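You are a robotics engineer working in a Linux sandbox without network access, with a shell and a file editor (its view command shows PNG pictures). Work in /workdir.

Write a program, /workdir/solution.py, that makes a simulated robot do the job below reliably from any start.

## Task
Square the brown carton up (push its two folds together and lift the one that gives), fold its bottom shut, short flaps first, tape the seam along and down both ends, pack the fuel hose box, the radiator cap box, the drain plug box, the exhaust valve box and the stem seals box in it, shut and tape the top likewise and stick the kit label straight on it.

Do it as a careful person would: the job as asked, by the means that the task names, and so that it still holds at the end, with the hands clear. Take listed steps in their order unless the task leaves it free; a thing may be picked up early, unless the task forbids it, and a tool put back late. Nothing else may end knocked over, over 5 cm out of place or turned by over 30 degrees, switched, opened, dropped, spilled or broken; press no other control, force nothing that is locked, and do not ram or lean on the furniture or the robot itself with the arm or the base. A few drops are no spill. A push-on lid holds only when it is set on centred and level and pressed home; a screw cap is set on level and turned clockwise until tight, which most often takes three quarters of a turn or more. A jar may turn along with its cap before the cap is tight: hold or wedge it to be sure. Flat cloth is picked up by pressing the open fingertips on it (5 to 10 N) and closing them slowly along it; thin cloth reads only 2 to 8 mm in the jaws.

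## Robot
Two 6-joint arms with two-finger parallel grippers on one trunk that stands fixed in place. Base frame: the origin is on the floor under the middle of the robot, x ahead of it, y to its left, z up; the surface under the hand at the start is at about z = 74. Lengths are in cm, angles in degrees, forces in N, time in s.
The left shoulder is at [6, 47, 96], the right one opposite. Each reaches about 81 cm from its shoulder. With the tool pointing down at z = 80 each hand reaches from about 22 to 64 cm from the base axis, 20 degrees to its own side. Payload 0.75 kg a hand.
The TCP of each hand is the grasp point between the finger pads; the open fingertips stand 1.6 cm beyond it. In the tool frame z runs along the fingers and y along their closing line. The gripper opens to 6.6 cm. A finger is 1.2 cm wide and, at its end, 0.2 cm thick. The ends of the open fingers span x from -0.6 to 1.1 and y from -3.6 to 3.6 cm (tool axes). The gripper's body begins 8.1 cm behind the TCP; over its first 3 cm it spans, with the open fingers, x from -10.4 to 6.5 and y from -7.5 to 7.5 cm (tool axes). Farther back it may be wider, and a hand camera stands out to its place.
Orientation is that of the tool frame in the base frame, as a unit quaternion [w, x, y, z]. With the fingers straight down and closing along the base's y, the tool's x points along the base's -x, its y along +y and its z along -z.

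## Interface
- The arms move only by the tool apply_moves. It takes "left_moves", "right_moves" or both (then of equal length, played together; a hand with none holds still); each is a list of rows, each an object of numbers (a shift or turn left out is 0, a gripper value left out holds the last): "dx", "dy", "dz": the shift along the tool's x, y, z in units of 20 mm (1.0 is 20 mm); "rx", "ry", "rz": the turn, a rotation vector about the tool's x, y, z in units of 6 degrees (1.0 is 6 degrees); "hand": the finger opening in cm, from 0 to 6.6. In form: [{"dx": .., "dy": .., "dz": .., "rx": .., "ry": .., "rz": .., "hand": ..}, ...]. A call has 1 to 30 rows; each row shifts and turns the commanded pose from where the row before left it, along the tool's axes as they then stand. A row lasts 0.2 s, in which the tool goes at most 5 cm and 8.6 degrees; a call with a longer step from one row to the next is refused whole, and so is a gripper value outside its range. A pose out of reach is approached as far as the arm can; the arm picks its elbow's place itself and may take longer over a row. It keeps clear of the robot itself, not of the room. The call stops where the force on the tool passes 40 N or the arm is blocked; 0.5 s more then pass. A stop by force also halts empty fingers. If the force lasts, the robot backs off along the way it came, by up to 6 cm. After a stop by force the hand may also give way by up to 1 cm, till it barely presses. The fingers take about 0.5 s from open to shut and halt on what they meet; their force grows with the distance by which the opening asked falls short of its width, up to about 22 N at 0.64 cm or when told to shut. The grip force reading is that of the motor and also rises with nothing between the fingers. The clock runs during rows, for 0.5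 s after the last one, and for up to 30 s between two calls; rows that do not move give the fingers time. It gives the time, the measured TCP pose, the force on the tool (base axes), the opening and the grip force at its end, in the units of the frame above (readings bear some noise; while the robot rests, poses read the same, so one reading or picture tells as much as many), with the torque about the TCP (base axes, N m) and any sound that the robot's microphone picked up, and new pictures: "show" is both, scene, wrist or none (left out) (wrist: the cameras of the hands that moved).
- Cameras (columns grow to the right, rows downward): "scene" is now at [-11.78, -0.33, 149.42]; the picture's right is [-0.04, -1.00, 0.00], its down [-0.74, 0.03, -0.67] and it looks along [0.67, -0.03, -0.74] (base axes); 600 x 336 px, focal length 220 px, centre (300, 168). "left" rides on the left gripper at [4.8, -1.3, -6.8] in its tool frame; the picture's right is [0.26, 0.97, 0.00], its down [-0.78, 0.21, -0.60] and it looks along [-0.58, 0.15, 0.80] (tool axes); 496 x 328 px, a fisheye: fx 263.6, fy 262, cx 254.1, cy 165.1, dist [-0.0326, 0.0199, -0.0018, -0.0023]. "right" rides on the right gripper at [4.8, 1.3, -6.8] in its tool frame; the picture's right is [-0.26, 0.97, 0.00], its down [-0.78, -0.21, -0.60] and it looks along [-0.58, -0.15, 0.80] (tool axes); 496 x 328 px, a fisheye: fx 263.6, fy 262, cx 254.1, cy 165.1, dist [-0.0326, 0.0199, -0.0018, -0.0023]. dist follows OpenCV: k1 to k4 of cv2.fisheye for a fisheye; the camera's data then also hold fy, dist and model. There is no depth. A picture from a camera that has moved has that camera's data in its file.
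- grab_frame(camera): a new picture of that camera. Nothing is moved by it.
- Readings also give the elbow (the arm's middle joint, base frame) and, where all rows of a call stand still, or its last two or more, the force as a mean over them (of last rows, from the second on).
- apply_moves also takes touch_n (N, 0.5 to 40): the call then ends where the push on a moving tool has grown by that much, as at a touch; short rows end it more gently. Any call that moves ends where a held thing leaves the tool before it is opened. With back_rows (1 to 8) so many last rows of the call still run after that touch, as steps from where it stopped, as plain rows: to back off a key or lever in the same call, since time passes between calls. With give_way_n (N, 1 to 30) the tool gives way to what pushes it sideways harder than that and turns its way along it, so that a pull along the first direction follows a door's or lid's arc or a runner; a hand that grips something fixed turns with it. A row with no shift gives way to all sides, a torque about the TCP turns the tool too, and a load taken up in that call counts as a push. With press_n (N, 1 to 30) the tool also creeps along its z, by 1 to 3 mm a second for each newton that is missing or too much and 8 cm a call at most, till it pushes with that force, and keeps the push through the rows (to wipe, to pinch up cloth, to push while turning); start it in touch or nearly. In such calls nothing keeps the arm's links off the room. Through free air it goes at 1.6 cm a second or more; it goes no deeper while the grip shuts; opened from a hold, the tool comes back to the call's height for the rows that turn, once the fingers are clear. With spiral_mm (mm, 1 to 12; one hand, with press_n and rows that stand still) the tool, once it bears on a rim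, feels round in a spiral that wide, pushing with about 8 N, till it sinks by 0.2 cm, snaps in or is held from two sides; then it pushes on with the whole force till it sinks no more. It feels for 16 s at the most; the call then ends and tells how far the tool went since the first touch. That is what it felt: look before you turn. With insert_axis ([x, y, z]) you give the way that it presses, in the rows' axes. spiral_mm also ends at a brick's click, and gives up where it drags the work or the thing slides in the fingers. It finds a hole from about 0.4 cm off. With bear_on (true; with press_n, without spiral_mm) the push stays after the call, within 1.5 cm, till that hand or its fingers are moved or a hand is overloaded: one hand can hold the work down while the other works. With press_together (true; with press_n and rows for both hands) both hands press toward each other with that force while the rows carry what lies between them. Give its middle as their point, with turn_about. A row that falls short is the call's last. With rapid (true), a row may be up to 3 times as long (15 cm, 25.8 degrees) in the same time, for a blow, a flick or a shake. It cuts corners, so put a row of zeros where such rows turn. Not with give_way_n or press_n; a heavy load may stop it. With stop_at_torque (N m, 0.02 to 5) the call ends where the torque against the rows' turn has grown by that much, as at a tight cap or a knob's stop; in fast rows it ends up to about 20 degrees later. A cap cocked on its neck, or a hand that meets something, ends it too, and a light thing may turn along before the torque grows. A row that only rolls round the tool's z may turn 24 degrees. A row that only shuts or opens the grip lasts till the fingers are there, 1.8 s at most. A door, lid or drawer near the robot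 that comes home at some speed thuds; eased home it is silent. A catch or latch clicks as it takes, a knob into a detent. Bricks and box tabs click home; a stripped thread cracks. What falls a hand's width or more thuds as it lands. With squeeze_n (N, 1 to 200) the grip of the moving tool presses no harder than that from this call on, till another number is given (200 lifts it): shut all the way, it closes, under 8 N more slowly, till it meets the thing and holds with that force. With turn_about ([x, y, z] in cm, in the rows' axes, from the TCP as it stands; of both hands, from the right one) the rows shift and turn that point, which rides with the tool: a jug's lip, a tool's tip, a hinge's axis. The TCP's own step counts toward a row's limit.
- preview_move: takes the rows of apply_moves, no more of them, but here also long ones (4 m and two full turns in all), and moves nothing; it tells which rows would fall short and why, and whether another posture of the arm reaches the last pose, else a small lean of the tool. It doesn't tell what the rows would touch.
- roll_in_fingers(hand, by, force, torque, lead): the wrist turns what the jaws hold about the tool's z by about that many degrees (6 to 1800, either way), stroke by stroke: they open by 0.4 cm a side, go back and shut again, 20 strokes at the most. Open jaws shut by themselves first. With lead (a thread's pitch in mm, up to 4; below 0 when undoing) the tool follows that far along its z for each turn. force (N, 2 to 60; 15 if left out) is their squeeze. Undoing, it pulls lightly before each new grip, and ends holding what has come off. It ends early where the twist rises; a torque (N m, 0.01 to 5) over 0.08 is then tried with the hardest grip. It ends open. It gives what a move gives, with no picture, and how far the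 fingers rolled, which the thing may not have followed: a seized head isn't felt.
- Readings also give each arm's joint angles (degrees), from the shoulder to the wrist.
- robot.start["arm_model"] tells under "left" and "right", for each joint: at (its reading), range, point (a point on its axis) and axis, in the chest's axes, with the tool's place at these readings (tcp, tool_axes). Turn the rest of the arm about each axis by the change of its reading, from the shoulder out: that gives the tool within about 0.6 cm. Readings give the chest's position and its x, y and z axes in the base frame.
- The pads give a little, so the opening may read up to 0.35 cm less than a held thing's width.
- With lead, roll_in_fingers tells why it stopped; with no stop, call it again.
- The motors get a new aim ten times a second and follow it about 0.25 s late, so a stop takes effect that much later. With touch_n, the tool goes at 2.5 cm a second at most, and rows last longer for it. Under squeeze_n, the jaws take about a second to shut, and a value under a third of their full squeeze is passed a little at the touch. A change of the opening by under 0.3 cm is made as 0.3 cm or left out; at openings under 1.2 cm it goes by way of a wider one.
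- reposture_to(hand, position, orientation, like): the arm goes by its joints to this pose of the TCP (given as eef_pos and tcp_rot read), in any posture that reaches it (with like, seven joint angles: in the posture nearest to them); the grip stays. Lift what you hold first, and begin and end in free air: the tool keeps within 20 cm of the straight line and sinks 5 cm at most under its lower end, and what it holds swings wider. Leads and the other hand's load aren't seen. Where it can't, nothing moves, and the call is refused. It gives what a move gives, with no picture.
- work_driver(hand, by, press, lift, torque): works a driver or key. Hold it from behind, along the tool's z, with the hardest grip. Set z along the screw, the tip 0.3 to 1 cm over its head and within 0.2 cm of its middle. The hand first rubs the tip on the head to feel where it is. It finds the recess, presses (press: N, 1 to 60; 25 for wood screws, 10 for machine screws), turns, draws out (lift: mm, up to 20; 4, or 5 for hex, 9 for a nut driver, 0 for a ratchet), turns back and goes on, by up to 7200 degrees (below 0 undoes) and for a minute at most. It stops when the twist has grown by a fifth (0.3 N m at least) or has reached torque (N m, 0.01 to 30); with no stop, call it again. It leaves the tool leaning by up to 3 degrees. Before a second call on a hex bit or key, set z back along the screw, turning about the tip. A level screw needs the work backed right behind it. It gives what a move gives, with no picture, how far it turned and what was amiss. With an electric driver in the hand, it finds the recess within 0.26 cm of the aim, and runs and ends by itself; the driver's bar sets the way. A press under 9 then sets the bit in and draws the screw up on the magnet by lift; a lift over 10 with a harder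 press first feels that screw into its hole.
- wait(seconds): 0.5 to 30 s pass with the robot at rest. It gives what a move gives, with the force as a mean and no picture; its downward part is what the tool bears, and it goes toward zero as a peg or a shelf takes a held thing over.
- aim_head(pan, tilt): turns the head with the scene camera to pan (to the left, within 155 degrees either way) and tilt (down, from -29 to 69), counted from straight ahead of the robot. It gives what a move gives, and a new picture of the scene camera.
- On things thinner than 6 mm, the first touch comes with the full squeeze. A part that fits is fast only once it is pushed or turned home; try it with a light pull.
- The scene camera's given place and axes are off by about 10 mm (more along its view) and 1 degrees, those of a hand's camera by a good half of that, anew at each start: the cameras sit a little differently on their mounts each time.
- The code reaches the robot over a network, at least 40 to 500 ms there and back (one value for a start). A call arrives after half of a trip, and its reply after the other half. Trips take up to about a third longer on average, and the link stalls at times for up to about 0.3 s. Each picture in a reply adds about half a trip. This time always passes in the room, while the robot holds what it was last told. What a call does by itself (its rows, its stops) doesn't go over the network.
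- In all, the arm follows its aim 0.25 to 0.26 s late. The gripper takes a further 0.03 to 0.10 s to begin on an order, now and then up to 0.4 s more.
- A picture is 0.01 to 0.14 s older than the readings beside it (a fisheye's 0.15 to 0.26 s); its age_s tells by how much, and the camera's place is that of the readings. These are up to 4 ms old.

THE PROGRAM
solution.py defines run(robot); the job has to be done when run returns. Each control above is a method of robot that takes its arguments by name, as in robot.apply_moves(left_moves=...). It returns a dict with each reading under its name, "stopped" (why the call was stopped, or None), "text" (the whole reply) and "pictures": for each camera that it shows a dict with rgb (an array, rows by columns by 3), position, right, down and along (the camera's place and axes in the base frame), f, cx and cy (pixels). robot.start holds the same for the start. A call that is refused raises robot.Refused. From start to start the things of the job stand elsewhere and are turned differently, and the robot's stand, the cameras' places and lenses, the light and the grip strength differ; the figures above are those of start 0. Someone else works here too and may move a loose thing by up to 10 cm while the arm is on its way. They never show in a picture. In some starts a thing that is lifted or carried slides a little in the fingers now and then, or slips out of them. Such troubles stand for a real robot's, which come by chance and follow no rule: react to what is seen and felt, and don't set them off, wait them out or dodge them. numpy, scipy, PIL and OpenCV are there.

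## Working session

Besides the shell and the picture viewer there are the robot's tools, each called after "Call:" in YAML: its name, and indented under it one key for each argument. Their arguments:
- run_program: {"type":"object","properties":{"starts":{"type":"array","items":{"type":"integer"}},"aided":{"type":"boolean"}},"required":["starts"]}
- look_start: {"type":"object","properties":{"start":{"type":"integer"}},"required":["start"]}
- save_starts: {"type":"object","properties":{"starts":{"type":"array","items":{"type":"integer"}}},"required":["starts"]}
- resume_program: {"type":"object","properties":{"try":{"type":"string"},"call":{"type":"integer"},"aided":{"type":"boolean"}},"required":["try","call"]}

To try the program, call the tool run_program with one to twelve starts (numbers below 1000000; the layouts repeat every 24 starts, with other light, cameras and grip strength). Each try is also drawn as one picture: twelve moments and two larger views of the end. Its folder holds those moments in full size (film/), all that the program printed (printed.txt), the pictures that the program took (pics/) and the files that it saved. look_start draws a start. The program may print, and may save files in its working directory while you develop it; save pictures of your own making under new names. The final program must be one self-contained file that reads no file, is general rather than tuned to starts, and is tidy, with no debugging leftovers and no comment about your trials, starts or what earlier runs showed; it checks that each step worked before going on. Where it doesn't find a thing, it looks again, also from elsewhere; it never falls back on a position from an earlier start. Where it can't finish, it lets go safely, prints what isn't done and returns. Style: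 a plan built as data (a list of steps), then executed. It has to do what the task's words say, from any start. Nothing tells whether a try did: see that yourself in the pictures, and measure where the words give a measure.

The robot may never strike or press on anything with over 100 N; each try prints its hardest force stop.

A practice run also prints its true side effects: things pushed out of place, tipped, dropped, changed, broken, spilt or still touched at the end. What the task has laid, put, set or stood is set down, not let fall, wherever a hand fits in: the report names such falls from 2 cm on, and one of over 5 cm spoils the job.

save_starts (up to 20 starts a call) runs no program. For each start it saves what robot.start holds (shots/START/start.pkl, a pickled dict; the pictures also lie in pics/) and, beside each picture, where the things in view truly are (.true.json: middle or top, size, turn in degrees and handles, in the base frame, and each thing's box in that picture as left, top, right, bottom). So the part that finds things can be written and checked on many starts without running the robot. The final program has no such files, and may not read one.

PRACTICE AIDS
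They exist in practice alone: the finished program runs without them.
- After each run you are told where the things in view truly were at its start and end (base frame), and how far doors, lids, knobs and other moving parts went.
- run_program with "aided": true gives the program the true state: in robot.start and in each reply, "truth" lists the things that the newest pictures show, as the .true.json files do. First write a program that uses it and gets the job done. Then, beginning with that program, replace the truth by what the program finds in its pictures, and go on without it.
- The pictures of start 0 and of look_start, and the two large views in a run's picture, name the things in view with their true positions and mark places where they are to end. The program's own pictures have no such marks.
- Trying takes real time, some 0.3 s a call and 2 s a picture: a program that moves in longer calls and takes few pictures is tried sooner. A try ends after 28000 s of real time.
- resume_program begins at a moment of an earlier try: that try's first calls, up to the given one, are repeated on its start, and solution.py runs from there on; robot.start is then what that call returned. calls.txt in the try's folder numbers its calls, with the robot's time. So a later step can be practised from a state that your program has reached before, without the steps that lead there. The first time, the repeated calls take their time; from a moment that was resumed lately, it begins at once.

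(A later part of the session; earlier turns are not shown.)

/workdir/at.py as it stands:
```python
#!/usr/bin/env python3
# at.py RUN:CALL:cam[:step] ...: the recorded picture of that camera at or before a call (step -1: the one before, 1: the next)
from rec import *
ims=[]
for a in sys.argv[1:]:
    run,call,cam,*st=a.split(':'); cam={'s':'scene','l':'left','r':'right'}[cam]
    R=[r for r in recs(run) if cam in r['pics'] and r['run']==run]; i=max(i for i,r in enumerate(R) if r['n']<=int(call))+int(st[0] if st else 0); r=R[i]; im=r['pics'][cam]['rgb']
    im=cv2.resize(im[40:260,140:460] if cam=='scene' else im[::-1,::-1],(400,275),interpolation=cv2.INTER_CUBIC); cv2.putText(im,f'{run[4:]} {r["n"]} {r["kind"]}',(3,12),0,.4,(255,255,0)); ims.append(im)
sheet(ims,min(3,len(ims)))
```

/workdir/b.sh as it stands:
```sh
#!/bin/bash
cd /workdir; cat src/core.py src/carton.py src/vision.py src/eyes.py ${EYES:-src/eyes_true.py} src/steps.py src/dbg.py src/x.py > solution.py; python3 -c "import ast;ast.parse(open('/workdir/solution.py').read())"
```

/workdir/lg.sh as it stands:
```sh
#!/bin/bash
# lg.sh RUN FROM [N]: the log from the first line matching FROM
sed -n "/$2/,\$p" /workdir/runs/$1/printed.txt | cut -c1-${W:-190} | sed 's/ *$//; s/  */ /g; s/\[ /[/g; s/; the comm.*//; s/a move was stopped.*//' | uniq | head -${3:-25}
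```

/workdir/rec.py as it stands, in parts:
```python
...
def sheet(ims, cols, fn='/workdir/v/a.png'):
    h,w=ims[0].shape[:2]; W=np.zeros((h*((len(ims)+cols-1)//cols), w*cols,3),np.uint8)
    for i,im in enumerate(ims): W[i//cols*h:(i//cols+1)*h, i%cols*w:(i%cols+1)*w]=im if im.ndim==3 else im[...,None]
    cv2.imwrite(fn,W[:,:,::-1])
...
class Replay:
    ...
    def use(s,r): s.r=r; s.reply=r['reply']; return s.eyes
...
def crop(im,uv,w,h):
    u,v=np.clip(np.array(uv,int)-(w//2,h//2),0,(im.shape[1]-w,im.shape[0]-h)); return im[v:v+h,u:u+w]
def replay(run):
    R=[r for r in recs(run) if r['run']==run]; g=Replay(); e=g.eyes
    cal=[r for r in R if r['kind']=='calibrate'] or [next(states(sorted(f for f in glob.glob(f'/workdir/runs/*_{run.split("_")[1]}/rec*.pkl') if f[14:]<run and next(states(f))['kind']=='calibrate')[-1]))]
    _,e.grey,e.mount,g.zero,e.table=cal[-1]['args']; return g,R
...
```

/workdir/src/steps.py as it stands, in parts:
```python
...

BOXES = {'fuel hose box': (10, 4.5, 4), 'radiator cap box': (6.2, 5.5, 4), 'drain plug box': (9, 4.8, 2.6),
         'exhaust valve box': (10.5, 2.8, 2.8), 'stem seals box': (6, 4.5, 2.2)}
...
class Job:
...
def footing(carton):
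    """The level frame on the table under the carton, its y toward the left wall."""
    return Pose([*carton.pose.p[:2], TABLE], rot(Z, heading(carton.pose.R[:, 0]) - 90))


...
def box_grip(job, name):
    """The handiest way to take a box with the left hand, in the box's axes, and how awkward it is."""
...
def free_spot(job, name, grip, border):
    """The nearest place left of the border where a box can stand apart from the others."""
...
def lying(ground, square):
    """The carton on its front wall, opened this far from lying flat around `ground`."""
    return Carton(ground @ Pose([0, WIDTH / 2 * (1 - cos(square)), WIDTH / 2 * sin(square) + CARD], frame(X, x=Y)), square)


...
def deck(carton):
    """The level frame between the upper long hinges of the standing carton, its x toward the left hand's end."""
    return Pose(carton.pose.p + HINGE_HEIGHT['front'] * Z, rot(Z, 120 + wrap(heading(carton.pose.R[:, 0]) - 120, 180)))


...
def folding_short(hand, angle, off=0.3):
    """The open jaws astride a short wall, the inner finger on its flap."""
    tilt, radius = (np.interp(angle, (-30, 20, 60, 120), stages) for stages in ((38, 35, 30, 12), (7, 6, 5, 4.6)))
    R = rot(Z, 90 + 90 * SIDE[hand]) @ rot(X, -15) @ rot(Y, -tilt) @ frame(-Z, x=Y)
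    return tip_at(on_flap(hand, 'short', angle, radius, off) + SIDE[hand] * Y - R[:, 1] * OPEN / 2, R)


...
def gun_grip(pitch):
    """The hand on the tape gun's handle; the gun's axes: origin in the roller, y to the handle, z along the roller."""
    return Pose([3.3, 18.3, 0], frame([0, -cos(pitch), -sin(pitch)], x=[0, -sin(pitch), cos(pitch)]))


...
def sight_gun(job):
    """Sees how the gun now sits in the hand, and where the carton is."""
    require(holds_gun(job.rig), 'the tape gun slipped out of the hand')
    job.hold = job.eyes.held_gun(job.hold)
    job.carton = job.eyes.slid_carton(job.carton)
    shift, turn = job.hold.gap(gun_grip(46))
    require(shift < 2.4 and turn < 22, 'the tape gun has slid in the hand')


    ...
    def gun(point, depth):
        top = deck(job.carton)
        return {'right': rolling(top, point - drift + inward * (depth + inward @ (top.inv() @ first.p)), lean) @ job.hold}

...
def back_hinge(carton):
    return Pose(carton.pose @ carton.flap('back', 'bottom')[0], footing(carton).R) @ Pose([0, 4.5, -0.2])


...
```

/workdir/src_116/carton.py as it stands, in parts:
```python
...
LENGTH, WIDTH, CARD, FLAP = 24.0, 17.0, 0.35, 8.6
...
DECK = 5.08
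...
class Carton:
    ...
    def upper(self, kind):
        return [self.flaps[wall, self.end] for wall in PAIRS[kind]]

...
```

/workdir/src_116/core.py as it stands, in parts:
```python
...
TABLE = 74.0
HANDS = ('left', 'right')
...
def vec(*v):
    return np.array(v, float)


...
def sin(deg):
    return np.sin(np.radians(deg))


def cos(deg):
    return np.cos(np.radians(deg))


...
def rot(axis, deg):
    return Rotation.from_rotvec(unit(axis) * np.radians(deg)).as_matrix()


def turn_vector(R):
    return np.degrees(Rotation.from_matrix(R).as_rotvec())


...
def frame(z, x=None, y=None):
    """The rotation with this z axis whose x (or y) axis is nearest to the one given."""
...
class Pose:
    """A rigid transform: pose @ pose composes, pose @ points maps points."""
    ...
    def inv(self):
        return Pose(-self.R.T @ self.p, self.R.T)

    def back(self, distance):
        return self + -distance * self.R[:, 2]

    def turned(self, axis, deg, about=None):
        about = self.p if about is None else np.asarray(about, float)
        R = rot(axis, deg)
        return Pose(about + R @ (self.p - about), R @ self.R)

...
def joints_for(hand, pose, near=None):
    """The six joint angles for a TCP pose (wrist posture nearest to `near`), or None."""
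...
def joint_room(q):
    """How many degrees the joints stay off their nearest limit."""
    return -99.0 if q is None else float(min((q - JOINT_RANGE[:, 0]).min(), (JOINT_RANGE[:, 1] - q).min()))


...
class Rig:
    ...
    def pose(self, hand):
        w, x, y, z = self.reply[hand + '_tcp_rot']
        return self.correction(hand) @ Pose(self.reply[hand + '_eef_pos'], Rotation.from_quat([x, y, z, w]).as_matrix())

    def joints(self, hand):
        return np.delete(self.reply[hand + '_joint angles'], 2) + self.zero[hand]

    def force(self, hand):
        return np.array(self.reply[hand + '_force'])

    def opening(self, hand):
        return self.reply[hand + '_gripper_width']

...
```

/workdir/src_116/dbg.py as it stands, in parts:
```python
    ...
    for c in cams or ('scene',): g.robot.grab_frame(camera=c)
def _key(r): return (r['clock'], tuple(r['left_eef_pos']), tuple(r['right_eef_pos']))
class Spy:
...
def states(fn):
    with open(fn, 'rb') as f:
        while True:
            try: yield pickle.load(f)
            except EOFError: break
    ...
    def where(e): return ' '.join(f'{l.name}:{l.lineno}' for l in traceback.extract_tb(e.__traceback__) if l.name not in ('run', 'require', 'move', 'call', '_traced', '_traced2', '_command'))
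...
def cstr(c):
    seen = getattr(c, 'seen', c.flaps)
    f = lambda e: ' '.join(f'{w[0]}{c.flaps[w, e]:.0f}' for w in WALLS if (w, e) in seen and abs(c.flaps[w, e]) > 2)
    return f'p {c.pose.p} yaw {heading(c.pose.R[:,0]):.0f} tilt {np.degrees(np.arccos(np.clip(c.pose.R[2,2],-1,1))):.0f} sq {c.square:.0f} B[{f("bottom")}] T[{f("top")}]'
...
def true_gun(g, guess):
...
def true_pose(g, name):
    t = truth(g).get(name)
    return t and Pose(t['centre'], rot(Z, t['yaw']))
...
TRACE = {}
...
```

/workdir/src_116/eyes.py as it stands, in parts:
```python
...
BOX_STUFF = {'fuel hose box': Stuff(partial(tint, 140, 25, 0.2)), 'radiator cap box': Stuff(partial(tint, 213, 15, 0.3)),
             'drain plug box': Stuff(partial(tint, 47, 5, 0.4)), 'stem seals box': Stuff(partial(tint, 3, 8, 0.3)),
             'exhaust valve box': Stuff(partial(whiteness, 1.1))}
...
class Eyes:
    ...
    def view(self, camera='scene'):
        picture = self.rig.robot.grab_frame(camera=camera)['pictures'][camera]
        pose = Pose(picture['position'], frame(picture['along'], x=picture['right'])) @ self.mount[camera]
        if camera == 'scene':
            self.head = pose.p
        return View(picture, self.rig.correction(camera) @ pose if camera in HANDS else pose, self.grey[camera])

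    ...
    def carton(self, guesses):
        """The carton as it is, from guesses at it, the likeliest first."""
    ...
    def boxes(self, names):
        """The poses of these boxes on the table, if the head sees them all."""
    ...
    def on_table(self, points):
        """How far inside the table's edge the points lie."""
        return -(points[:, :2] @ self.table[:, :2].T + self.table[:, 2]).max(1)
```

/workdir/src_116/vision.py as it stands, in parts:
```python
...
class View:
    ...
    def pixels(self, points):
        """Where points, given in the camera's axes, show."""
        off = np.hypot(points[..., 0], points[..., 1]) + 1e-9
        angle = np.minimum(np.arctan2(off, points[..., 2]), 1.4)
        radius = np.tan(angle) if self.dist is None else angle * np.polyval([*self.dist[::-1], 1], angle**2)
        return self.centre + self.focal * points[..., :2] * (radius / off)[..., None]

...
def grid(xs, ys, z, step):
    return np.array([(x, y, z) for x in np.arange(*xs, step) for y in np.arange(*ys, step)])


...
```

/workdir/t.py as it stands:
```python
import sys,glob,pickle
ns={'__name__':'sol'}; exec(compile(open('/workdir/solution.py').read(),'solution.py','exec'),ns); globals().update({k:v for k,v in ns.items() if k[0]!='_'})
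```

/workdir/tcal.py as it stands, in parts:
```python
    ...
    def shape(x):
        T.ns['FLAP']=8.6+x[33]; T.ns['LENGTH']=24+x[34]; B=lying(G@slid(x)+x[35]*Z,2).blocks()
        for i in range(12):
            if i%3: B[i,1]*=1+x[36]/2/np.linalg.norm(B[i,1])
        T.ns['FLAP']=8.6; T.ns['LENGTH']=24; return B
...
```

```bash
cd /workdir && python3 - <<'E'
from rec import *
g,R=replay('119_start19'); B=[r for r in R if r['kind']=='boxes']; print([(r['n'],r['res'] is not None) for r in B]); print(g.eyes.grey)
ims=[]
for r in B[:2]:
    e=g.use(r); v=e.view(); im=r['pics']['scene']['rgb'].copy()
    S=grid((10,80),(-50,90),TABLE,0.5); S=S[abs(e.on_table(S))<0.3]
    for u,w in v.pixels(v.pose.inv()@S).round().astype(int):
        if 0<=u<600 and 0<=w<336: im[w,u]=(0,255,255)
    ims.append(cv2.resize(im[40:280,100:500],None,fx=1.6,fy=1.6,interpolation=cv2.INTER_CUBIC))
sheet(ims,2)
E
```

```text
[(38, False), (40, False), (43, False), (91, False), (93, False), (96, False), (144, False), (146, False), (149, True), (165, False), (167, False), (170, False), (184, False), (186, False), (189, False), (203, False), (205, False), (208, True), (222, False), (224, False), (227, False)]
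{'scene': array([118.8, 113.2, 106.8], dtype=float32), 'left': array([108.6, 114.1, 114.5], dtype=float32), 'right': array([125.4, 130.6, 129.6], dtype=float32)}
```

View /workdir/v/a.png

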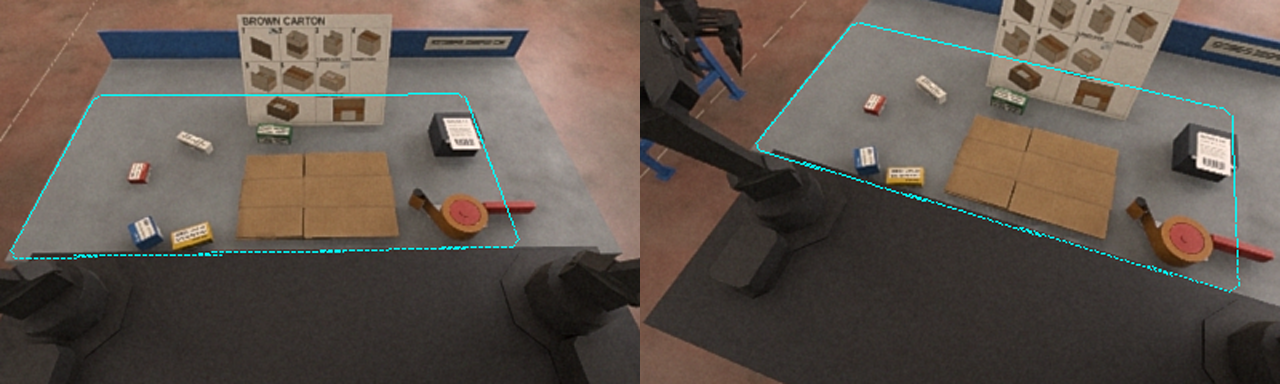

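```bash
cd /workdir && python3 - <<'E'
from rec import *
ims=[]
for run in ['119_start19','119_start15','119_start17','118_start9','119_start22','119_start16']:
    g,R=replay(run); r=[r for r in R if r['kind']=='boxes'][0]
    e=g.use(r); v=e.view(); g.truth=r['truth']
    table = np.where(np.abs(v.rgb - 1).max(-1, keepdims=True) < 0.3, v.rgb, 1); m=cv2.medianBlur((table * 128).astype(np.uint8), 41) / 128; v.rgb/=m
    P=true_pose(g,'fuel hose box'); uv=v.pixels(v.pose.inv()@P.p); c=crop(v.rgb,uv,40,30)
    r_,g_,b_=np.moveaxis(c,-1,0); ch=(r_-(g_+b_)/2+.866j*(g_-b_))/(c.max(-1)+.1); h=np.angle(ch,deg=True); k=(h>80)&(abs(ch)>.1)
    print(run,k.sum(),np.percentile(h[k],[10,50,90]),np.percentile(abs(ch[k]),[10,50,90])*100,BOX_STUFF['fuel hose box'].like(c).sum().round(1), crop(m,uv,2,2)[0,0]*100, r['pics']['scene']['rgb'].shape)
    ims+= [cv2.resize(np.vstack([np.clip(c*150,0,255),np.repeat(BOX_STUFF['fuel hose box'].like(c)[...,None]*255,3,2)]).astype(np.uint8),None,fx=4,fy=4,interpolation=cv2.INTER_NEAREST)]
sheet(ims,6)
E
```

```text
119_start19 94 [ 85.9  97.6 122.1] [11.2 15.  23.5] 13.3 [100. 100. 100.] (336, 600, 3)
119_start15 162 [110.5 128.2 140.2] [11.5 21.6 32.6] 111.2 [94.5 96.1 92.2] (336, 600, 3)
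119_start17 174 [112.3 130.2 135. ] [11.5 23.3 31. ] 129.8 [100. 100. 100.] (336, 600, 3)
118_start9 186 [113.5 131.1 137.9] [11.2 19.3 30.5] 130.5 [98.4 99.2 98.4] (336, 600, 3)
119_start22 253 [119.6 133.1 142.6] [11.4 20.6 31.5] 183.1 [97.7 98.4 96.9] (336, 600, 3)
119_start16 222 [107.2 131.  143.6] [12.1 26.7 32.4] 158.0 [98.4 97.7 96.9] (336, 600, 3)
```

View /workdir/v/a.png

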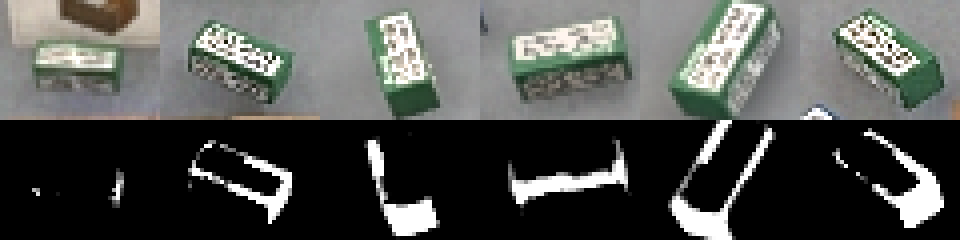

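Call:
save_starts:
  starts: [1000,1001,1002,1003,1004,1005,1006,1007,1008,1009,1010,1011,1012,1013,1014,1015,1016,1017,1018,1019]

```text
shots/1000: start.pkl, pics/000_scene.true.json, pics/000_right.true.json, pics/000_left.true.json
shots/1001: start.pkl, pics/000_scene.true.json, pics/000_right.true.json, pics/000_left.true.json
shots/1002: start.pkl, pics/000_scene.true.json, pics/000_right.true.json, pics/000_left.true.json
shots/1003: start.pkl, pics/000_scene.true.json, pics/000_right.true.json, pics/000_left.true.json
shots/1004: start.pkl, pics/000_scene.true.json, pics/000_right.true.json, pics/000_left.true.json
shots/1005: start.pkl, pics/000_scene.true.json, pics/000_right.true.json, pics/000_left.true.json
shots/1006: start.pkl, pics/000_scene.true.json, pics/000_right.true.json, pics/000_left.true.json
shots/1007: start.pkl, pics/000_scene.true.json, pics/000_right.true.json, pics/000_left.true.json
shots/1008: start.pkl, pics/000_scene.true.json, pics/000_right.true.json, pics/000_left.true.json
shots/1009: start.pkl, pics/000_scene.true.json, pics/000_right.true.json, pics/000_left.true.json
shots/1010: start.pkl, pics/000_scene.true.json, pics/000_right.true.json, pics/000_left.true.json
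shots/1011: start.pkl, pics/000_scene.true.json, pics/000_right.true.json, pics/000_left.true.json
shots/1012: start.pkl, pics/000_scene.true.json, pics/000_right.true.json, pics/000_left.true.json
shots/1013: start.pkl, pics/000_scene.true.json, pics/000_right.true.json, pics/000_left.true.json
shots/1014: start.pkl, pics/000_scene.true.json, pics/000_right.true.json, pics/000_left.true.json
shots/1015: start.pkl, pics/000_scene.true.json, pics/000_right.true.json, pics/000_left.true.json
shots/1016: start.pkl, pics/000_scene.true.json, pics/000_right.true.json, pics/000_left.true.json
shots/1017: start.pkl, pics/000_scene.true.json, pics/000_right.true.json, pics/000_left.true.json
shots/1018: start.pkl, pics/000_scene.true.json, pics/000_right.true.json, pics/000_left.true.json
shots/1019: start.pkl, pics/000_scene.true.json, pics/000_right.true.json, pics/000_left.true.json
```

```bash
cd /workdir && ./lg.sh 119_start16 "make_room" 14; echo; ./lg.sh 119_start15 "0 survey" 28; ./at.py 119_start16:122:s 119_start16:130:s 119_start16:145:s
```

```text
@100 t205 1 make_room
 T: p [47.2 4.5 74.7] yaw 98 tilt 90 sq 2 B[] T[]
 T: p [46.2 19.1 74.7] yaw 88 tilt 90 sq 2 B[] T[]
 T: p [45.8 20.4 74.7] yaw 89 tilt 90 sq 2 B[] T[]
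@113 t227 2 slide_flat
 T: p [45.8 20.4 74.7] yaw 89 tilt 90 sq 2 B[] T[]
 T: p [45.7 25.9 82. ] yaw 89 tilt 90 sq 60 B[] T[] EYE [1. -0. -0.3 2.1 -1.7 0. 0. 0. 0. ] 160.88
 T: p [45.8 22.2 76.6] yaw 89 tilt 90 sq 16 B[] T[]
TROUBLE break_open:1126 see_carton:916 search:902 the carton is not to be seen
 T: p [44.9 29.8 77.5] yaw 86 tilt 90 sq 21 B[] T[]
@149 t334 withdrawn
 T: p [44.9 29.8 77.5] yaw 86 tilt 90 sq 21 B[] T[]
 lean ('right', 26) approach:923
 T: p [44.9 29.8 77.4] yaw 86 tilt 90 sq 21 B[] T[]

@40 t79 0 survey
 !! short at call 60 ["d as far as the arm can: row 12 (row 12: the arm would meet the robot's body; short by 1.5 cm and 5.0 degrees)"]
 set_box_down:1018 l e [0.6 -1.4 4.9] F [4 2 -4] w4.7
 !! short at call 61 ["hed as far as the arm can: row 1 (row 1: the arm would meet the robot's body; short by 0.7 cm and 0.0 degrees)"]
 set_box_down:1019 l e [0.6 -1.4 6.9] F [3 3 -3] w4.7
 set_box_down:1021 l e [0.6 -1.2 6.9] F [4 2 -2] w6.6
 look_for_boxes:1643 l e [1.3 -0.7 7.4] F [-2 -3 -4] w6.6
 hover:1027 l e [-1.7 -2. 7.8] F [-4 3 0] w6.6
 take_box:1003 l e [-1.6 -2.2 7.9] F [2 -1 2] w6.6
 take_box:1004 l e [-1.5 -2.2 7.8] F [1 -1 2] w6.6
 take_box:1005 l e [-1.4 -2.1 7.7] F [0 0 2] w0.0
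 take_box:1007 l e [-1.3 -2.3 7.4] F [1 0 -3] w0.0
 set_box_down:1018 l e [-1.5 -2.2 8. ] F [0 0 3] w0.0
 set_box_down:1019 l e [-1.4 -2.2 7.8] F [0 -1 2] w0.0
 set_box_down:1021 l e [-1.5 -2.1 7.7] F [-1 2 0] w6.6
 look_for_boxes:1643 l e [1.3 -0.8 7.2] F [2 2 2] w6.6
 hover:1027 l e [-1.8 -2.1 7.7] F [-4 3 0] w6.6
 take_box:1003 l e [-1.5 -2.3 7.9] F [0 -1 2] w6.6
 take_box:1004 l e [-1.4 -2.2 7.8] F [1 -1 2] w6.6
 take_box:1005 l e [-1.4 -2.1 7.7] F [-1 0 1] w0.0
 take_box:1007 l e [-1.3 -2.2 7.3] F [-1 0 -4] w0.0
 set_box_down:1018 l e [-1.5 -2.2 7.8] F [1 0 3] w0.0
 set_box_down:1019 l e [-1.5 -2.2 7.8] F [2 0 3] w0.0
 set_box_down:1021 l e [-1.5 -2.2 7.7] F [0 0 2] w6.6
 look_for_boxes:1643 l e [1.3 -0.8 7.2] F [4 4 2] w6.6
 hover:1027 l e [-1.8 -2.1 7.7] F [-5 4 0] w6.6
 take_box:1003 l e [-1.5 -2.3 7.9] F [1 -1 2] w6.6
 take_box:1004 l e [-1.4 -2.3 7.9] F [1 -1 2] w6.6
```

View /workdir/v/a.png

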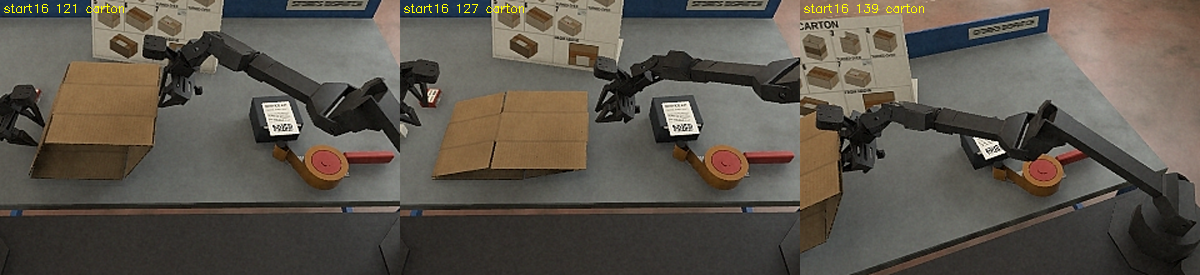

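```bash
cd /workdir && W=260 ./lg.sh 119_start15 "@.*9 pack" 60 | grep -v "^ T:" | head -42; cat > src/x.py <<'E'
UNTIL = '2 true'; TRACE = {'break_open': 1}; TRIES = 1
def withdraw(job): raise KeyError
E
./b.sh
```

```text
@514 t1045 9 pack stem seals box
@524 t1061 10 turn_for_taping
 !! short at call 526 ["hed as far as the arm can: row 2 (row 2: the arm would meet the robot's body; short by 0.4 cm and 0.0 degrees)"]
@536 t1085 10 fold_short_flaps
@546 t1114 10 fold_long_top_flaps
@552 t1130 10 hold_seam
@559 t1154 10 take_gun
 tape Sr [-13.6 0.4 -6.1] e[-0.1 -0.6] ln-25 c[-1. 0.6] lag 1.4 Sr|rr
@582 t1176 10 tape_far_end
 tape r [-10.5 0.1 1.5] e[-0.2 -0.1] ln5 c[-0.4 0.5] lag 1.5 |rrrr [-2.5 0.5 1.5] e[-0.3 0.2] ln4 c[-0.4 0.4] lag 1.5 |rrr [3.4 -0.2 1.5] e[-0.1 -0. ] ln4 c[-0.4 0.4] lag 1.4 |rrrr
@609 t1215 10 tape_along_seam
 tape r [13.7 0.9 -1.3] e[-0.7 -1. ] ln53 c[-0.1 0.4] lag 0.9 |r| [12.3 0.1 1.3] e[0.3 1.8] ln56 c[-0.1 0.4] lag 0.6 |r| [11. 0.2 1.5] e[1.4 3.9] ln60 c[-0.1 0.4] lag 0.2 r|rr
@645 t1268 10 tape_near_end
@649 t1277 10 tear_tape_off
@657 t1298 10 lay_gun_down
 taped 13.2 0.56
TROUBLE check_tape:1486 tape is lacking on the near end
 taped 13.2 0.61
@678 t1340 withdrawn
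@679 t1340 10 turn_for_taping
@679 t1340 10 fold_short_flaps
@684 t1353 10 fold_long_top_flaps
@690 t1369 10 hold_seam
@697 t1393 10 take_gun
@697 t1393 10 tape_far_end
@697 t1393 10 tape_along_seam
 tape Sr [13.6 0.7 -1.2] e[-0.7 -1.1] ln54 c[-0.2 0.5] lag 1.0 |r| [12.4 0.3 1.3] e[0.2 1.5] ln56 c[-0.2 0.5] lag 0.6 |r| [10.8 0.3 1.5] e[1.2 3.7] ln61 c[-0.2 0.5] lag 0.1 r|rr
@738 t1461 10 tape_near_end
@742 t1471 10 tear_tape_off
@750 t1492 10 lay_gun_down
 taped 13.2 0.56
TROUBLE check_tape:1486 tape is lacking on the near end
 taped 13.2 0.61
@771 t1534 withdrawn
@772 t1534 10 turn_for_taping
@772 t1534 10 fold_short_flaps
@777 t1547 10 fold_long_top_flaps
@783 t1563 10 hold_seam
@790 t1587 10 take_gun
@790 t1587 10 tape_far_end
@790 t1587 10 tape_along_seam
 gun at [15.3 0.4 -0.9] eye [0.4 -0.5 -0.1] hold [2.4 18.7 -1.1] 43 [1.5 3.5] 0.5
```

Call:
resume_program:
  try: "119_start16"
  call: 113
  aided: true

```text
start 16: the program ran to its end; ended at 270 s after 50 calls; force stops 0; side effects: none; picture: runs/121_start16/film.png
truly, at the start (base frame, cm): brown carton middle [46.1, 12.9, 74.2], turned -82.0 degrees; fuel hose box middle [61.7, 32.5, 76.0], turned -132.0 degrees; brown carton inside top [41.7, 12.3, 82.8], turned -82.0 degrees; radiator cap box middle [50.1, 36.3, 76.0], turned 50.0 degrees; drain plug box middle [35.1, 42.2, 75.3], turned 53.0 degrees; exhaust valve box middle [66.1, 18.0, 75.4], turned 93.0 degrees; stem seals box middle [60.7, 49.8, 75.1], turned -5.0 degrees; kit label middle [46.5, -22.8, 81.5], turned -85.0 degrees; brown carton back bottom flap middle [39.1, -5.2, 75.2], turned to 0.0 degrees (shut 90.0, open 0.0); brown carton front bottom flap middle [36.8, 11.7, 74.2], turned to 0.0 degrees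 (shut 90.0, open 0.0); brown carton left bottom flap middle [36.7, 15.2, 74.9], turned to 0.0 degrees (shut 90.0, open 0.0); brown carton back wall middle [48.4, -3.9, 75.2], turned to 178.0 degrees (shut 90.0, open 0.0); brown carton left wall middle [45.6, 16.4, 74.9], turned to 2.0 degrees (shut 90.0, open 0.0); label feeder middle [49.1, -22.6, 77.7], turned -85.0 degrees; brown carton back top flap middle [57.7, -2.6, 75.2], turned to 0.0 degrees (shut 90.0, open 0.0); brown carton front top flap middle [55.4, 14.2, 74.2], turned to 0.0 degrees (shut 90.0, open 0.0)
truly, at the end (base frame, cm): brown carton middle [45.8, 29.9, 74.2], turned -90.0 degrees; fuel hose box middle [49.4, 70.5, 76.0], turned -179.0 degrees; brown carton inside top [41.3, 29.9, 82.8], turned -90.0 degrees; radiator cap box middle [35.4, 70.5, 76.0], turned 90.0 degrees; drain plug box middle [35.8, 60.5, 75.3], turned 1.0 degrees; exhaust valve box middle [47.4, 58.7, 75.4], turned 92.0 degrees; stem seals box middle [60.7, 49.8, 75.1], turned -5.0 degrees; kit label middle [46.5, -22.8, 81.5], turned -85.0 degrees; brown carton back bottom flap middle [36.3, 15.5, 83.5], turned to 0.0 degrees (shut 90.0, open 0.0); brown carton right bottom flap middle [36.6, 10.6, 78.7], turned to 0.0 degrees (shut 90.0, open 0.0); brown carton back wall middle [45.7, 15.4, 83.5], turned to 148.4 degrees (shut 90.0, open 0.0); brown carton left bottom flap middle [36.8, 34.8, 79.0], turned to 0.0 degrees (shut 90.0, open 0.0); brown carton front bottom flap middle [36.4, 29.9, 74.2], turned to 0.2 degrees (shut 90.0, open 0.0); brown carton right wall middle [45.6, 10.5, 78.7], turned to 31.6 degrees (shut 90.0, open 0.0); brown carton left wall middle [45.8, 34.7, 79.0], turned to 31.6 degrees (shut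 90.0, open 0.0); brown carton back top flap middle [55.1, 15.3, 83.5], turned to 0.0 degrees (shut 90.0, open 0.0)
truly, parts that move: brown carton back bottom flap turns from 90 (shut) to 0 (open) degrees: 0 at the start, 0 to 0 on the way, 0 at the end; brown carton front bottom flap turns from 90 (shut) to 0 (open) degrees: 0 at the start, 0 to 0.2 on the way, 0.2 at the end; brown carton left bottom flap turns from 90 (shut) to 0 (open) degrees: 0 at the start, 0 to 0 on the way, 0 at the end; brown carton back wall turns from 90 (shut) to 0 (open) degrees: 178 at the start, 79.9 to 178 on the way, 148.4 at the end; brown carton left wall turns from 90 (shut) to 0 (open) degrees: 2 at the start, 2 to 100.1 on the way, 31.6 at the end; brown carton back top flap turns from 90 (shut) to 0 (open) degrees: 0 at the start, 0 to 0 on the way, 0 at the end; brown carton front top flap turns from 90 (shut) to 0 (open) degrees: 0 at the start, 0 to 0.1 on the way, 0.1 at the end; brown carton left top flap turns from 90 (shut) to 0 (open) degrees: 0 at the start, 0 to 0 on the way, 0 at the end
```

```bash
cd /workdir && ls runs | tail -4; ./lg.sh 121_start16 "resumed" 34 | sed 's/tilt 90//; s/B\[\] T\[\]//'; sed -n 114,130p runs/119_start16/calls.txt | tr '\n' ';' | cut -c1-600; python3 - <<'E'
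from rec import *
g,R=replay('119_start16')
for r in R:
    if 118<r['n']<140: print(r['n'], r['res'] and cstr(r['res']), [cstr(c)[:45] for c in r['args'][0]], r['reply']['right_eef_pos'])
E
```

```text
119_start21
119_start22
119_start23
121_start16
resumed 0.19099999999999412 (113, 3) ../119_start16/state3.pkl
 T: p [45.8 20.4 74.7] yaw 89  sq 2 
#116 l[-0.1 0.1 0.3] r[-0. 0.1 -0.2] p [45.8 20.4 74.7] yaw 89  sq 2 
 T: p [45.8 20.4 74.7] yaw 89  sq 2 
#119 l[-0. 0.2 0.3] r[0. 0.1 0.1] p [45.8 20.4 74.7] yaw 89  sq 2 
#121 l[-0. 0.2 0.2] r[0.2 0. 0.1] p [45.8 21.3 74.7] yaw 89  sq 2 
#123 l[0. 1. 0.2] r[1.3 -1.2 0.1] p [45.9 22.5 74.7] yaw 89  sq 2 
#125 l[0. 1.1 0.2] r[0.8 -1.1 -1. ] p [45.9 22.5 74.8] yaw 89  sq 2 
#127 l[0. 1.1 0.2] r[1. -1.2 -1. ] p [45.9 22.6 75.4] yaw 89  sq 7 
#129 l[0.1 1.1 0.2] r[1. -1. -0.7] p [45.9 22.7 76.7] yaw 89  sq 9 
#131 l[-0.1 1.2 0. ] r[1.1 -1. -0.5] p [45.6 23.1 78.4] yaw 89  sq 11 
#133 l[-0.1 0.6 0. ] r[0.5 -0.3 0. ] p [45.8 24.2 80.5] yaw 90  sq 44 
#135 l[0.1 0.6 0.2] r[0.5 -0.3 0.3] p [45.9 25.9 82. ] yaw 89  sq 60 
 T: p [45.9 25.9 82. ] yaw 89  sq 60 
#138 l[0.1 0.5 0.1] r[0.8 -0.3 1.3] p [45.9 27.9 83.2] yaw 89  sq 76 
#140 l[0.1 0.4 0.1] r[0.7 -0.1 1.8] p [45.9 29.9 83.8] yaw 89  sq 91 
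#142 l[0.1 0.9 0.2] r[1. -0.6 -0. ] p [45.9 31.6 83.8] yaw 89  sq 100 
#144 l[-0.1 0.2 -0. ] r[0.2 0.1 0.2] p [45.8 28.8 83.6] yaw 89 tilt 91 sq 85 
#146 l[-0.1 0.1 0.1] r[0.1 0.1 -0.1] p [45.8 26.5 82.7] yaw 89  sq 68 
#148 l[-0.1 0.1 0.1] r[-0. 0. -0.2] p [45.8 24.4 81.1] yaw 90  sq 51 
#150 l[-0.1 0.1 0.2] r[0. 0.1 -0.2] p [45.7 22.6 78.9] yaw 90  sq 32 
#152 l[-0.1 0.1 0.2] r[-0. 0.1 -0.2] p [45.7 22.6 78.9] yaw 90  sq 32 
#154 l[-0.2 0.1 0.1] r[-0. 0.1 0.1] p [45.7 22.6 78.9] yaw 90  sq 32 
#156 l[-0.2 0.1 0.1] r[-0. 0.1 -0.2] p [45.7 22.6 78.9] yaw 90  sq 32 
#158 l[0. 0.1 0.1] r[0.2 0.2 -0. ] p [45.7 22.6 78.9] yaw 90  sq 32 
#160 l[-0. 0. 0.1] r[0.1 0.1 -0. ] p [45.7 22.6 78.9] yaw 90  sq 32 
 T: p [45.7 22.6 78.9] yaw 90  sq 32 
@161 t263 2 break_open
 T: p [45.7 22.6 78.9] yaw 90  sq 32 
TROUBLE stand_up:1158 the left hand cannot reach [33. 20. 84.] [47.7 15.1 150. -173.1 44.9 112.1]
CRASH ", line 1944, in _traced2
 if not who or k.get('rest'): return _move(s, paths, **k)
 ~~~~~^^^^^^^^^^^^^^^
 File "solution.py", line 282, in move
114 228.5 s grab_frame;115 230.3 s apply_moves;116 230.4 s grab_frame;117 232.6 s apply_moves;118 233.8 s apply_moves;119 235.0 s apply_moves;120 240.4 s apply_moves;121 240.5 s grab_frame;122 244.5 s apply_moves;123 248.7 s apply_moves;124 252.9 s apply_moves;125 253.0 s grab_frame;126 258.0 s apply_moves;127 258.1 s grab_frame;128 260.3 s apply_moves;129 261.7 s apply_moves;130 262.9 s apply_moves;
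121 p [46.8 25.8 81.6] yaw 90 tilt 90 sq 58 B[] T[] ['p [46.2 24.5 81.7] yaw 89 tilt 90 sq 60 B[] T', 'p [46.1 21.3 78.5] yaw 89 tilt 90 sq 29 B[] T', 'p [46.1 20.2 74.6] yaw 89 tilt 90 sq 2 B[] T['] [45.96, 8.16, 90.18]
125 p [46.2 21.9 76.6] yaw 89 tilt 90 sq 16 B[] T[] ['p [46.1 21.3 78.5] yaw 89 tilt 90 sq 29 B[] T', 'p [46.1 20.2 74.6] yaw 89 tilt 90 sq 2 B[] T[', 'p [46.8 25.8 81.6] yaw 90 tilt 90 sq 58 B[] T'] [32.08, -31.46, 101.93]
127 p [46.2 21.9 76.6] yaw 89 tilt 90 sq 15 B[] T[] ['p [46.2 21.9 76.6] yaw 89 tilt 90 sq 16 B[] T'] [45.59, -1.05, 84.89]
134 None ['p [46.3 26.2 81.7] yaw 89 tilt 90 sq 60 B[] T', 'p [46.2 23.  78.5] yaw 89 tilt 90 sq 29 B[] T', 'p [46.2 21.9 76.6] yaw 89 tilt 90 sq 15 B[] T'] [45.65, 14.34, 89.7]
136 None ['p [46.3 26.2 81.7] yaw 89 tilt 90 sq 60 B[] T', 'p [46.2 23.  78.5] yaw 89 tilt 90 sq 29 B[] T', 'p [46.2 21.9 76.6] yaw 89 tilt 90 sq 15 B[] T'] [45.65, 14.34, 89.7]
139 None ['p [46.3 26.2 81.7] yaw 89 tilt 90 sq 60 B[] T', 'p [46.2 23.  78.5] yaw 89 tilt 90 sq 29 B[] T', 'p [46.2 21.9 76.6] yaw 89 tilt 90 sq 15 B[] T'] [45.65, 14.34, 89.7]
```

```bash
cd /workdir && python3 - <<'E'
from t import *
def obf(hinge,rise,pitch,h): return hinge @ Pose(6.8 * vec(-cos(rise), 0, sin(rise)), frame(rot(Y, pitch) @ rot(Z, h) @ X, x=Y))
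for y,ys in [(-2,-1),(6,-1),(14,1),(20.4,7.4)]:
  for h in (-35,-28,-21):
    g=Pose([46,y+1.2,TABLE]); c=lying(g,32); hinge=back_hinge(c); ground=footing(c)
    P=[obf(hinge,0,38,h)+vec(-2.4,0,8),obf(hinge,0,38,h)+vec(-2.4,0,1.2),obf(hinge,0,0,h).turned(ground.R[:, 1], 20, ground @ ((FLAP + DECK) * X))]+[obf(Pose([x, ys, TABLE + z]), rise, rise,h) for x, z, rise in [(39, 22.5, 30), (40, 24, 60), (42, 21.5, 82), (42, 18.8, 90)]]
    print(y,h,[round(joint_room(joints_for('left',p))) for p in P], joints_for('left',P[2]).round(), 'wrist',P[2].back(20).p)
E
python3 - <<'E'
from rec import *
for n in (514,524):
    e=[e for e in states('/workdir/runs/119_start15/state3.pkl') if e[1]==n][-1]; job=pickle.loads(e[4]); print(cstr(job.carton), job.bench.p, job.site.p)
top=deck(job.carton); first=min(job.carton.upper('short'))
for h in HANDS:
    P=top@folding_short(h,first,4); print(h,P.p,P.R.T, joints_for(h,P)); print(np.array([P@(x,y,z) for x in(-10.4,6.5) for y in (-7.5,0,7.5) for z in (-8.1,)]).tolist().__repr__()[:0])
    print(np.array([P@p for p in [(-10.4,0,-8.1),(6.5,0,-8.1),(0,7.6,-8),(0,-7.6,-8)]]))
E
grep -n "short at" /workdir/runs/1[01]*/printed.txt | cut -c15-200 | sed 's/\[.*can: //' | head -20
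```

```text
-2 -35 [47, 37, 39, 56, 55, 43, 37] [  65.   31.  104. -132.   38.   69.] wrist [23.5  9.3 97.1]
-2 -28 [45, 36, 37, 54, 53, 39, 33] [  68.   33.  101. -116.   41.   56.] wrist [22.3  7.2 97.6]
-2 -21 [43, 35, 35, 51, 49, 31, 23] [  70.   35.   96. -104.   46.   46.] wrist [21.3  5.  97.9]
6 -35 [50, 35, 29, 56, 55, 43, 37] [  60.   22.  122. -146.   42.   82.] wrist [23.5 17.3 97.1]
6 -28 [56, 45, 45, 54, 53, 39, 33] [  63.   23.  119. -130.   43.   70.] wrist [22.3 15.2 97.6]
6 -21 [54, 44, 45, 51, 49, 31, 23] [  66.   25.  115. -116.   47.   60.] wrist [21.3 13.  97.9]
14 -35 [31, 19, 14, 59, 59, 46, 40] [  51.   15.  136. -161.   46.   92.] wrist [23.5 25.3 97.1]
14 -28 [40, 38, 31, 57, 56, 43, 37] [  56.   15.  134. -144.   46.   82.] wrist [22.3 23.2 97.6]
14 -21 [44, 42, 46, 54, 53, 38, 32] [  60.   16.  131. -129.   48.   71.] wrist [21.3 21.  97.9]
20.4 -35 [11, 5, 1, 53, 68, 55, 49] [  41.   10.  146. -174.   50.   99.] wrist [23.5 31.7 97.1]
20.4 -28 [29, 23, 18, 57, 66, 53, 47] [  47.   10.  145. -157.   48.   90.] wrist [22.3 29.6 97.6]
20.4 -21 [32, 30, 34, 61, 64, 50, 44] [  52.   10.  143. -141.   49.   80.] wrist [21.3 27.4 97.9]
p [33.8 -3.1 79.3] yaw 137 tilt 0 sq 89 B[f90 r90 b90 l90] T[f-29 r-30 b-27 l-30] [35.5 -8.  74. ] [46.   2.4 74. ]
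p [35.4 -7.7 79.3] yaw 140 tilt 0 sq 90 B[f90 r90 b90 l90] T[f-27 r-26 b-28 l-33] [35.5 -8.  74. ] [46.   2.4 74. ]
left [17.1  6.1 86.9] [[ 0.6  0.7 -0.3]
 [ 0.7 -0.4  0.6]
 [ 0.3 -0.6 -0.8]] [ 81.7   8.7 130.2 -78.8  15.2  30.1]

[[ 7.9  2.9 95.8]
 [18.4 15.4 91.4]
 [19.8  7.6 97.5]
 [ 9.  13.5 88.5]]
right [ 53.8 -21.6  86.9] [[-0.6 -0.7 -0.3]
 [-0.7  0.4  0.6]
 [-0.3  0.6 -0.8]] [ 14.8  52.3  52.2  38.4  89.5 -45.5]

[[ 63.  -18.3  95.8]
 [ 52.5 -30.8  91.4]
 [ 51.1 -23.   97.5]
 [ 61.9 -28.9  88.5]]
108_start7/printed.txt:16:   !! short at call 131 row 5 (row 5: the arm would meet the robot's body; short by 1.0 cm and 0.0 degrees)"]
108_start7/printed.txt:21:   !! short at call 147 row 5 (row 5: the arm would meet the robot's body; short by 1.2 cm and 0.0 degrees)"]
108_start7/printed.txt:26:   !! short at call 163 row 5 (row 5: the arm would meet the robot's body; short by 0.9 cm and 0.0 degrees)"]
109_start5/printed.txt:19:   !! short at call 103 row 5 (row 5: the arm would meet the robot's body; short by 1.3 cm and 0.0 degrees)"]
109_start5/printed.txt:27:   !! short at call 117 row 5 (row 5: the arm would meet the robot's body; short by 1.3 cm and 0.0 degrees)"]
109_start5/printed.txt:35:   !! short at call 131 row 5 (row 5: the arm would meet the robot's body; short by 1.3 cm and 0.0 degrees)"]
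119_start15/printed.txt:3:   !! short at call 60 row 12 (row 12: the arm would meet the robot's body; short by 1.5 cm and 5.0 degrees)"]
119_start15/printed.txt:5:   !! short at call 61 row 1 (row 1: the arm would meet the robot's body; short by 0.7 cm and 0.0 degrees)"]
119_start15/printed.txt:153:   !! short at call 526 row 2 (row 2: the arm would meet the robot's body; short by 0.4 cm and 0.0 degrees)"]
```

```bash
cd /workdir && python3 - <<'E'
from rec import *
g,R=replay('119_start15')
e=[e for e in states('/workdir/runs/119_start15/state3.pkl') if e[1]==40][-1]; job=pickle.loads(e[4])
for r in R:
    if 40<r['n']<75: print(r['n'],r['kind'],r['args'][0] if r['kind']=='box' else '', r['res'].p if r['kind']=='box' else {n[:4]:b.p for n,b in r['res'].items()})
r=[r for r in R if r['kind']=='box' and r['n']<60][-1]; name=r['args'][0]; cost,grip=box_grip(job,name); job.boxes[name]=r['res']
P=free_spot(job,name,grip,33)@grip; print(cost,P.p,P.R.T,joints_for('left',P))
print(np.array([P@p for p in [(-10.4,0,-8.1),(6.5,0,-8.1),(0,7.6,-8),(0,-7.6,-8),(0,0,-20)]]))
E
```

```text
42 box drain plug box [26.5 20.1 75.2]
53 boxes  {'fuel': array([52.4, -7.6, 76. ]), 'radi': array([39. , 27.5, 76. ]), 'drai': array([30.7, 28.1, 75.3]), 'stem': array([32. , 42.7, 75.1]), 'exha': array([63.4, 17.4, 75.4])}
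55 box drain plug box [30.1 27.7 75.2]
64 boxes  {'fuel': array([52.4, -7.6, 76. ]), 'radi': array([39. , 27.5, 76. ]), 'drai': array([32.7, 54.5, 75.3]), 'stem': array([32. , 42.7, 75.1]), 'exha': array([63.4, 17.3, 75.4])}
66 box radiator cap box [38.5 27.2 76. ]
0.06548326105191156 [32.  56.  76.5] [[-1.  0.  0.]
 [ 0.  1.  0.]
 [ 0.  0. -1.]] [-19.1  15.9 137.2  -0.   26.9 -19.1]
[[42.4 56.  84.6]
 [25.5 56.  84.6]
 [32.  63.6 84.5]
 [32.  48.4 84.5]
 [32.  56.  96.5]]
```

```bash
cd /workdir && python3 - <<'E'
from rec import *
g,R=replay('119_start15')
e=[e for e in states('/workdir/runs/119_start15/state3.pkl') if e[1]==40][-1]; job=pickle.loads(e[4])
job.boxes=[r for r in R if r['n']==53][0]['res']
r=[r for r in R if r['kind']=='box' and r['n']<60][-1]; name=r['args'][0]; cost,grip=box_grip(job,name); job.boxes[name]=r['res']
P0=job.boxes[name]@grip; print(P0.p, joints_for('left',P0), r['reply']['left_joint angles'])
P=free_spot(job,name,grip,33)@grip; print(cost,P.p,joints_for('left',P))
for r in R:
    if 40<r['n']<80: print(r['n'], r['reply']['left_joint angles'], r['reply']['left_eef_pos'], r['reply']['right_eef_pos'])
E
sed -n 55,64p runs/119_start15/calls.txt; ls runs/119_start15
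```

```text
[29.7 30.3 76.2] [ 17.1  19.  145.7  87.3  26.9  31.7] [13.2, -0.8, 0.0, 139.2, 47.5, 43.0, 70.5]
3.991831821040656 [29.4 56.  76.3] [-33.9  14.9 160.  140.3  25.9   6.6]
42 [48.9, 5.2, 0.0, 125.4, 2.4, 48.9, -27.7] [26.31, 22.75, 85.86] [21.98, -64.1, 102.13]
53 [-47.0, -23.2, 0.0, 120.4, 2.2, 82.7, -15.6] [22.59, 63.66, 102.16] [21.98, -64.1, 102.13]
55 [13.2, -0.8, 0.0, 139.2, 47.5, 43.0, 70.5] [31.23, 30.77, 86.61] [21.98, -64.1, 102.13]
64 [-44.1, -23.3, 0.0, 106.1, 2.7, 96.1, -16.5] [23.72, 62.9, 109.7] [21.98, -64.1, 102.13]
66 [39.2, 7.5, 0.0, 103.1, 1.3, 68.1, 94.1] [35.48, 22.47, 94.46] [21.98, -64.1, 102.13]
75 [-43.9, -22.9, 0.0, 106.2, 2.7, 96.2, -16.6] [23.79, 62.83, 109.51] [21.99, -64.1, 102.13]
77 [39.3, 7.5, 0.0, 103.0, 1.5, 68.1, 94.2] [35.42, 22.32, 94.44] [21.98, -64.1, 102.13]
55 115.5 s grab_frame
56 117.2 s apply_moves
57 118.6 s apply_moves
58 121.0 s apply_moves
59 122.7 s apply_moves
60 125.8 s apply_moves
61 126.6 s apply_moves
62 127.8 s apply_moves
63 134.1 s apply_moves
64 134.2 s grab_frame
calls.txt
film
film.png
pics
printed.txt
rec0.pkl
rec1.pkl
rec2.pkl
rec3.pkl
rec4.pkl
rec5.pkl
solution.py
state3.pkl
```

```bash
cd /workdir && W=260 ./lg.sh 119_start15 "@790.*tape_along" 14; python3 - <<'E'
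from rec import *
g,R=replay('119_start15'); ims=[]
for r in R:
    if r['kind']=='held_gun' and r['who']=='tear_tape_off':
        e=g.use(r); g.truth=r['truth']; G=g.pose('right')@r['res'].inv(); T=true_gun(g,G); H=T.inv()@g.pose('right'); print(r['n'],r['args'][0].p,r['res'].p,H.p,turn_vector(gun_grip(55).R.T@r['res'].R),turn_vector(gun_grip(55).R.T@H.R))
E
```

```text
@790 t1587 10 tape_along_seam
 gun at [15.3 0.4 -0.9] eye [0.4 -0.5 -0.1] hold [2.4 18.7 -1.1] 43 [1.5 3.5] 0.5
 tape Sr [13.7 0.6 -1.7] e[-0.7 -1. ] ln52 c[-0.2 0.5] lag 1.0 |rr
@821 t1645 10 tape_near_end
@825 t1655 10 tear_tape_off
 !! stop at call 828 row 10 (right hand): the force on the tool passed its limit at 4
TROUBLE lay_gun_down:1465 lower:338 press:330 
 !! stop at call 842 row 10 (right hand): the force on the tool passed its limit at 4
TROUBLE withdraw:1726 lay_gun_down:1465 lower:338 press:330 
 !! stop at call 856 row 10 (right hand): the force on the tool passed its limit at 4
TROUBLE withdraw:1726 lay_gun_down:1465 lower:338 press:330 
@858 t1741 withdrawn
GAVE UP
END call 858
375 [ 2.6 18.1 -0.9] [ 3.2 18.3 -0.4] [ 2.6 18.3 -0.8] [ 0.1  0.7 -2. ] [ 3.1  1.1 -0.6]
648 [ 2.4 18.3 -1. ] [ 3.1 18.1 -0.8] [ 2.7 18.4 -1.1] [ 1.2  7.6 -1.7] [1.  8.5 0.5]
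741 [ 2.2 18.  -1. ] [ 2.4 18.  -0.2] [ 2.6 17.9 -0.6] [ 2.2  4.3 -3.2] [-0.6  5.8 -1.2]
824 [ 2.4 18.7 -1.1] [ 2.5 19.1 -0.3] [ 2.7 18.5 -0.8] [ 0.7 12.2 -2. ] [ 1.5 13.1 -1.4]
```

```bash
cd /workdir && ls runs/119_start15/film | tail -4; python3 - <<'E'
from rec import *
E=list(states('/workdir/runs/119_start15/state3.pkl'))
for e in E[-2:]:
    job=pickle.loads(e[4]); print(e[1],job.gun.p,turn_vector(job.gun.R),job.rig.pose('right').p,job.rig.force('right'),job.rig.joints('right'),job.rig.opening('right'), e[3]['red tape gun'])
print(job.rig.reply['text'][:600])
F=sorted(glob.glob('/workdir/runs/119_start15/film/*'))
im=cv2.imread('/workdir/runs/119_start15/film.png'); print(im.shape); h=im.shape[0]; cv2.imwrite('/workdir/v/a.png',cv2.resize(im[int(h*.6):],None,fx=.7,fy=.7,interpolation=cv2.INTER_AREA))
E
```

```text
08_1534s.png
09_1563s.png
10_1622s.png
11_1741s.png
825 [ 35.2 -35.2  76.9] [   0.1   -0.  -179.7] [ 41.5 -27.9 110.8] [-4.2 -1.1 -7.1] [ 18.9 -16.7 110.   26.9  47.4 -39.1] 2.19 {'name': 'red tape gun', 'centre': [42.8, -29.8, 106.3], 'size': [30.7, 12.5, 5.8], 'yaw': 69.0, 'tilt': 94, 'foot_top_z': [90.6, 121.9], 'handles': [[41.3, -29.2, 115.6]]}
858 [ 35.2 -35.2  76.9] [   0.1   -0.  -179.7] [ 32.8 -54.2  78.5] [-1.4  1.5 -0.2] [-35.1  24.4 125.9  34.5  57.1  28.1] 2.17 {'name': 'red tape gun', 'centre': [31.0, -50.3, 76.9], 'size': [30.7, 12.5, 5.8], 'yaw': 91.0, 'tilt': 0, 'foot_top_z': [74.0, 79.8], 'handles': [[32.9, -59.6, 76.9]]}
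clock: 1741.0
left_eef_pos: [31.79, 31.39, 102.32]
left_tcp_rot: [-0.006, -0.015, 1.0, -0.018]
left_force: [-0.6, 0.0, -0.3]
left_torque: [-0.03, -0.01, 0.0]
left_gripper_width: 6.59
left_grasp_force: 0.1
left_joint angles: [29.8, -10.7, 0.0, 108.9, 2.2, 81.4, 31.1]
left_elbow: [6.2, 46.91, 126.59]
right_eef_pos: [31.25, -54.23, 77.81]
right_tcp_rot: [-0.221, 0.625, 0.729, 0.171]
right_force: [-1.4, 1.5, -0.2]
right_torque: [-0.12, -0.02, -0.04]
right_gripper_width: 2.17
right_grasp_force: 33.6
right_joint angles: [-32.9, 24.6, 0.0, 126.0, 27.3, 56.6, 27.6]
right_elbow: [21.01, -56.7, 120.81]

(1000, 1280, 3)
```

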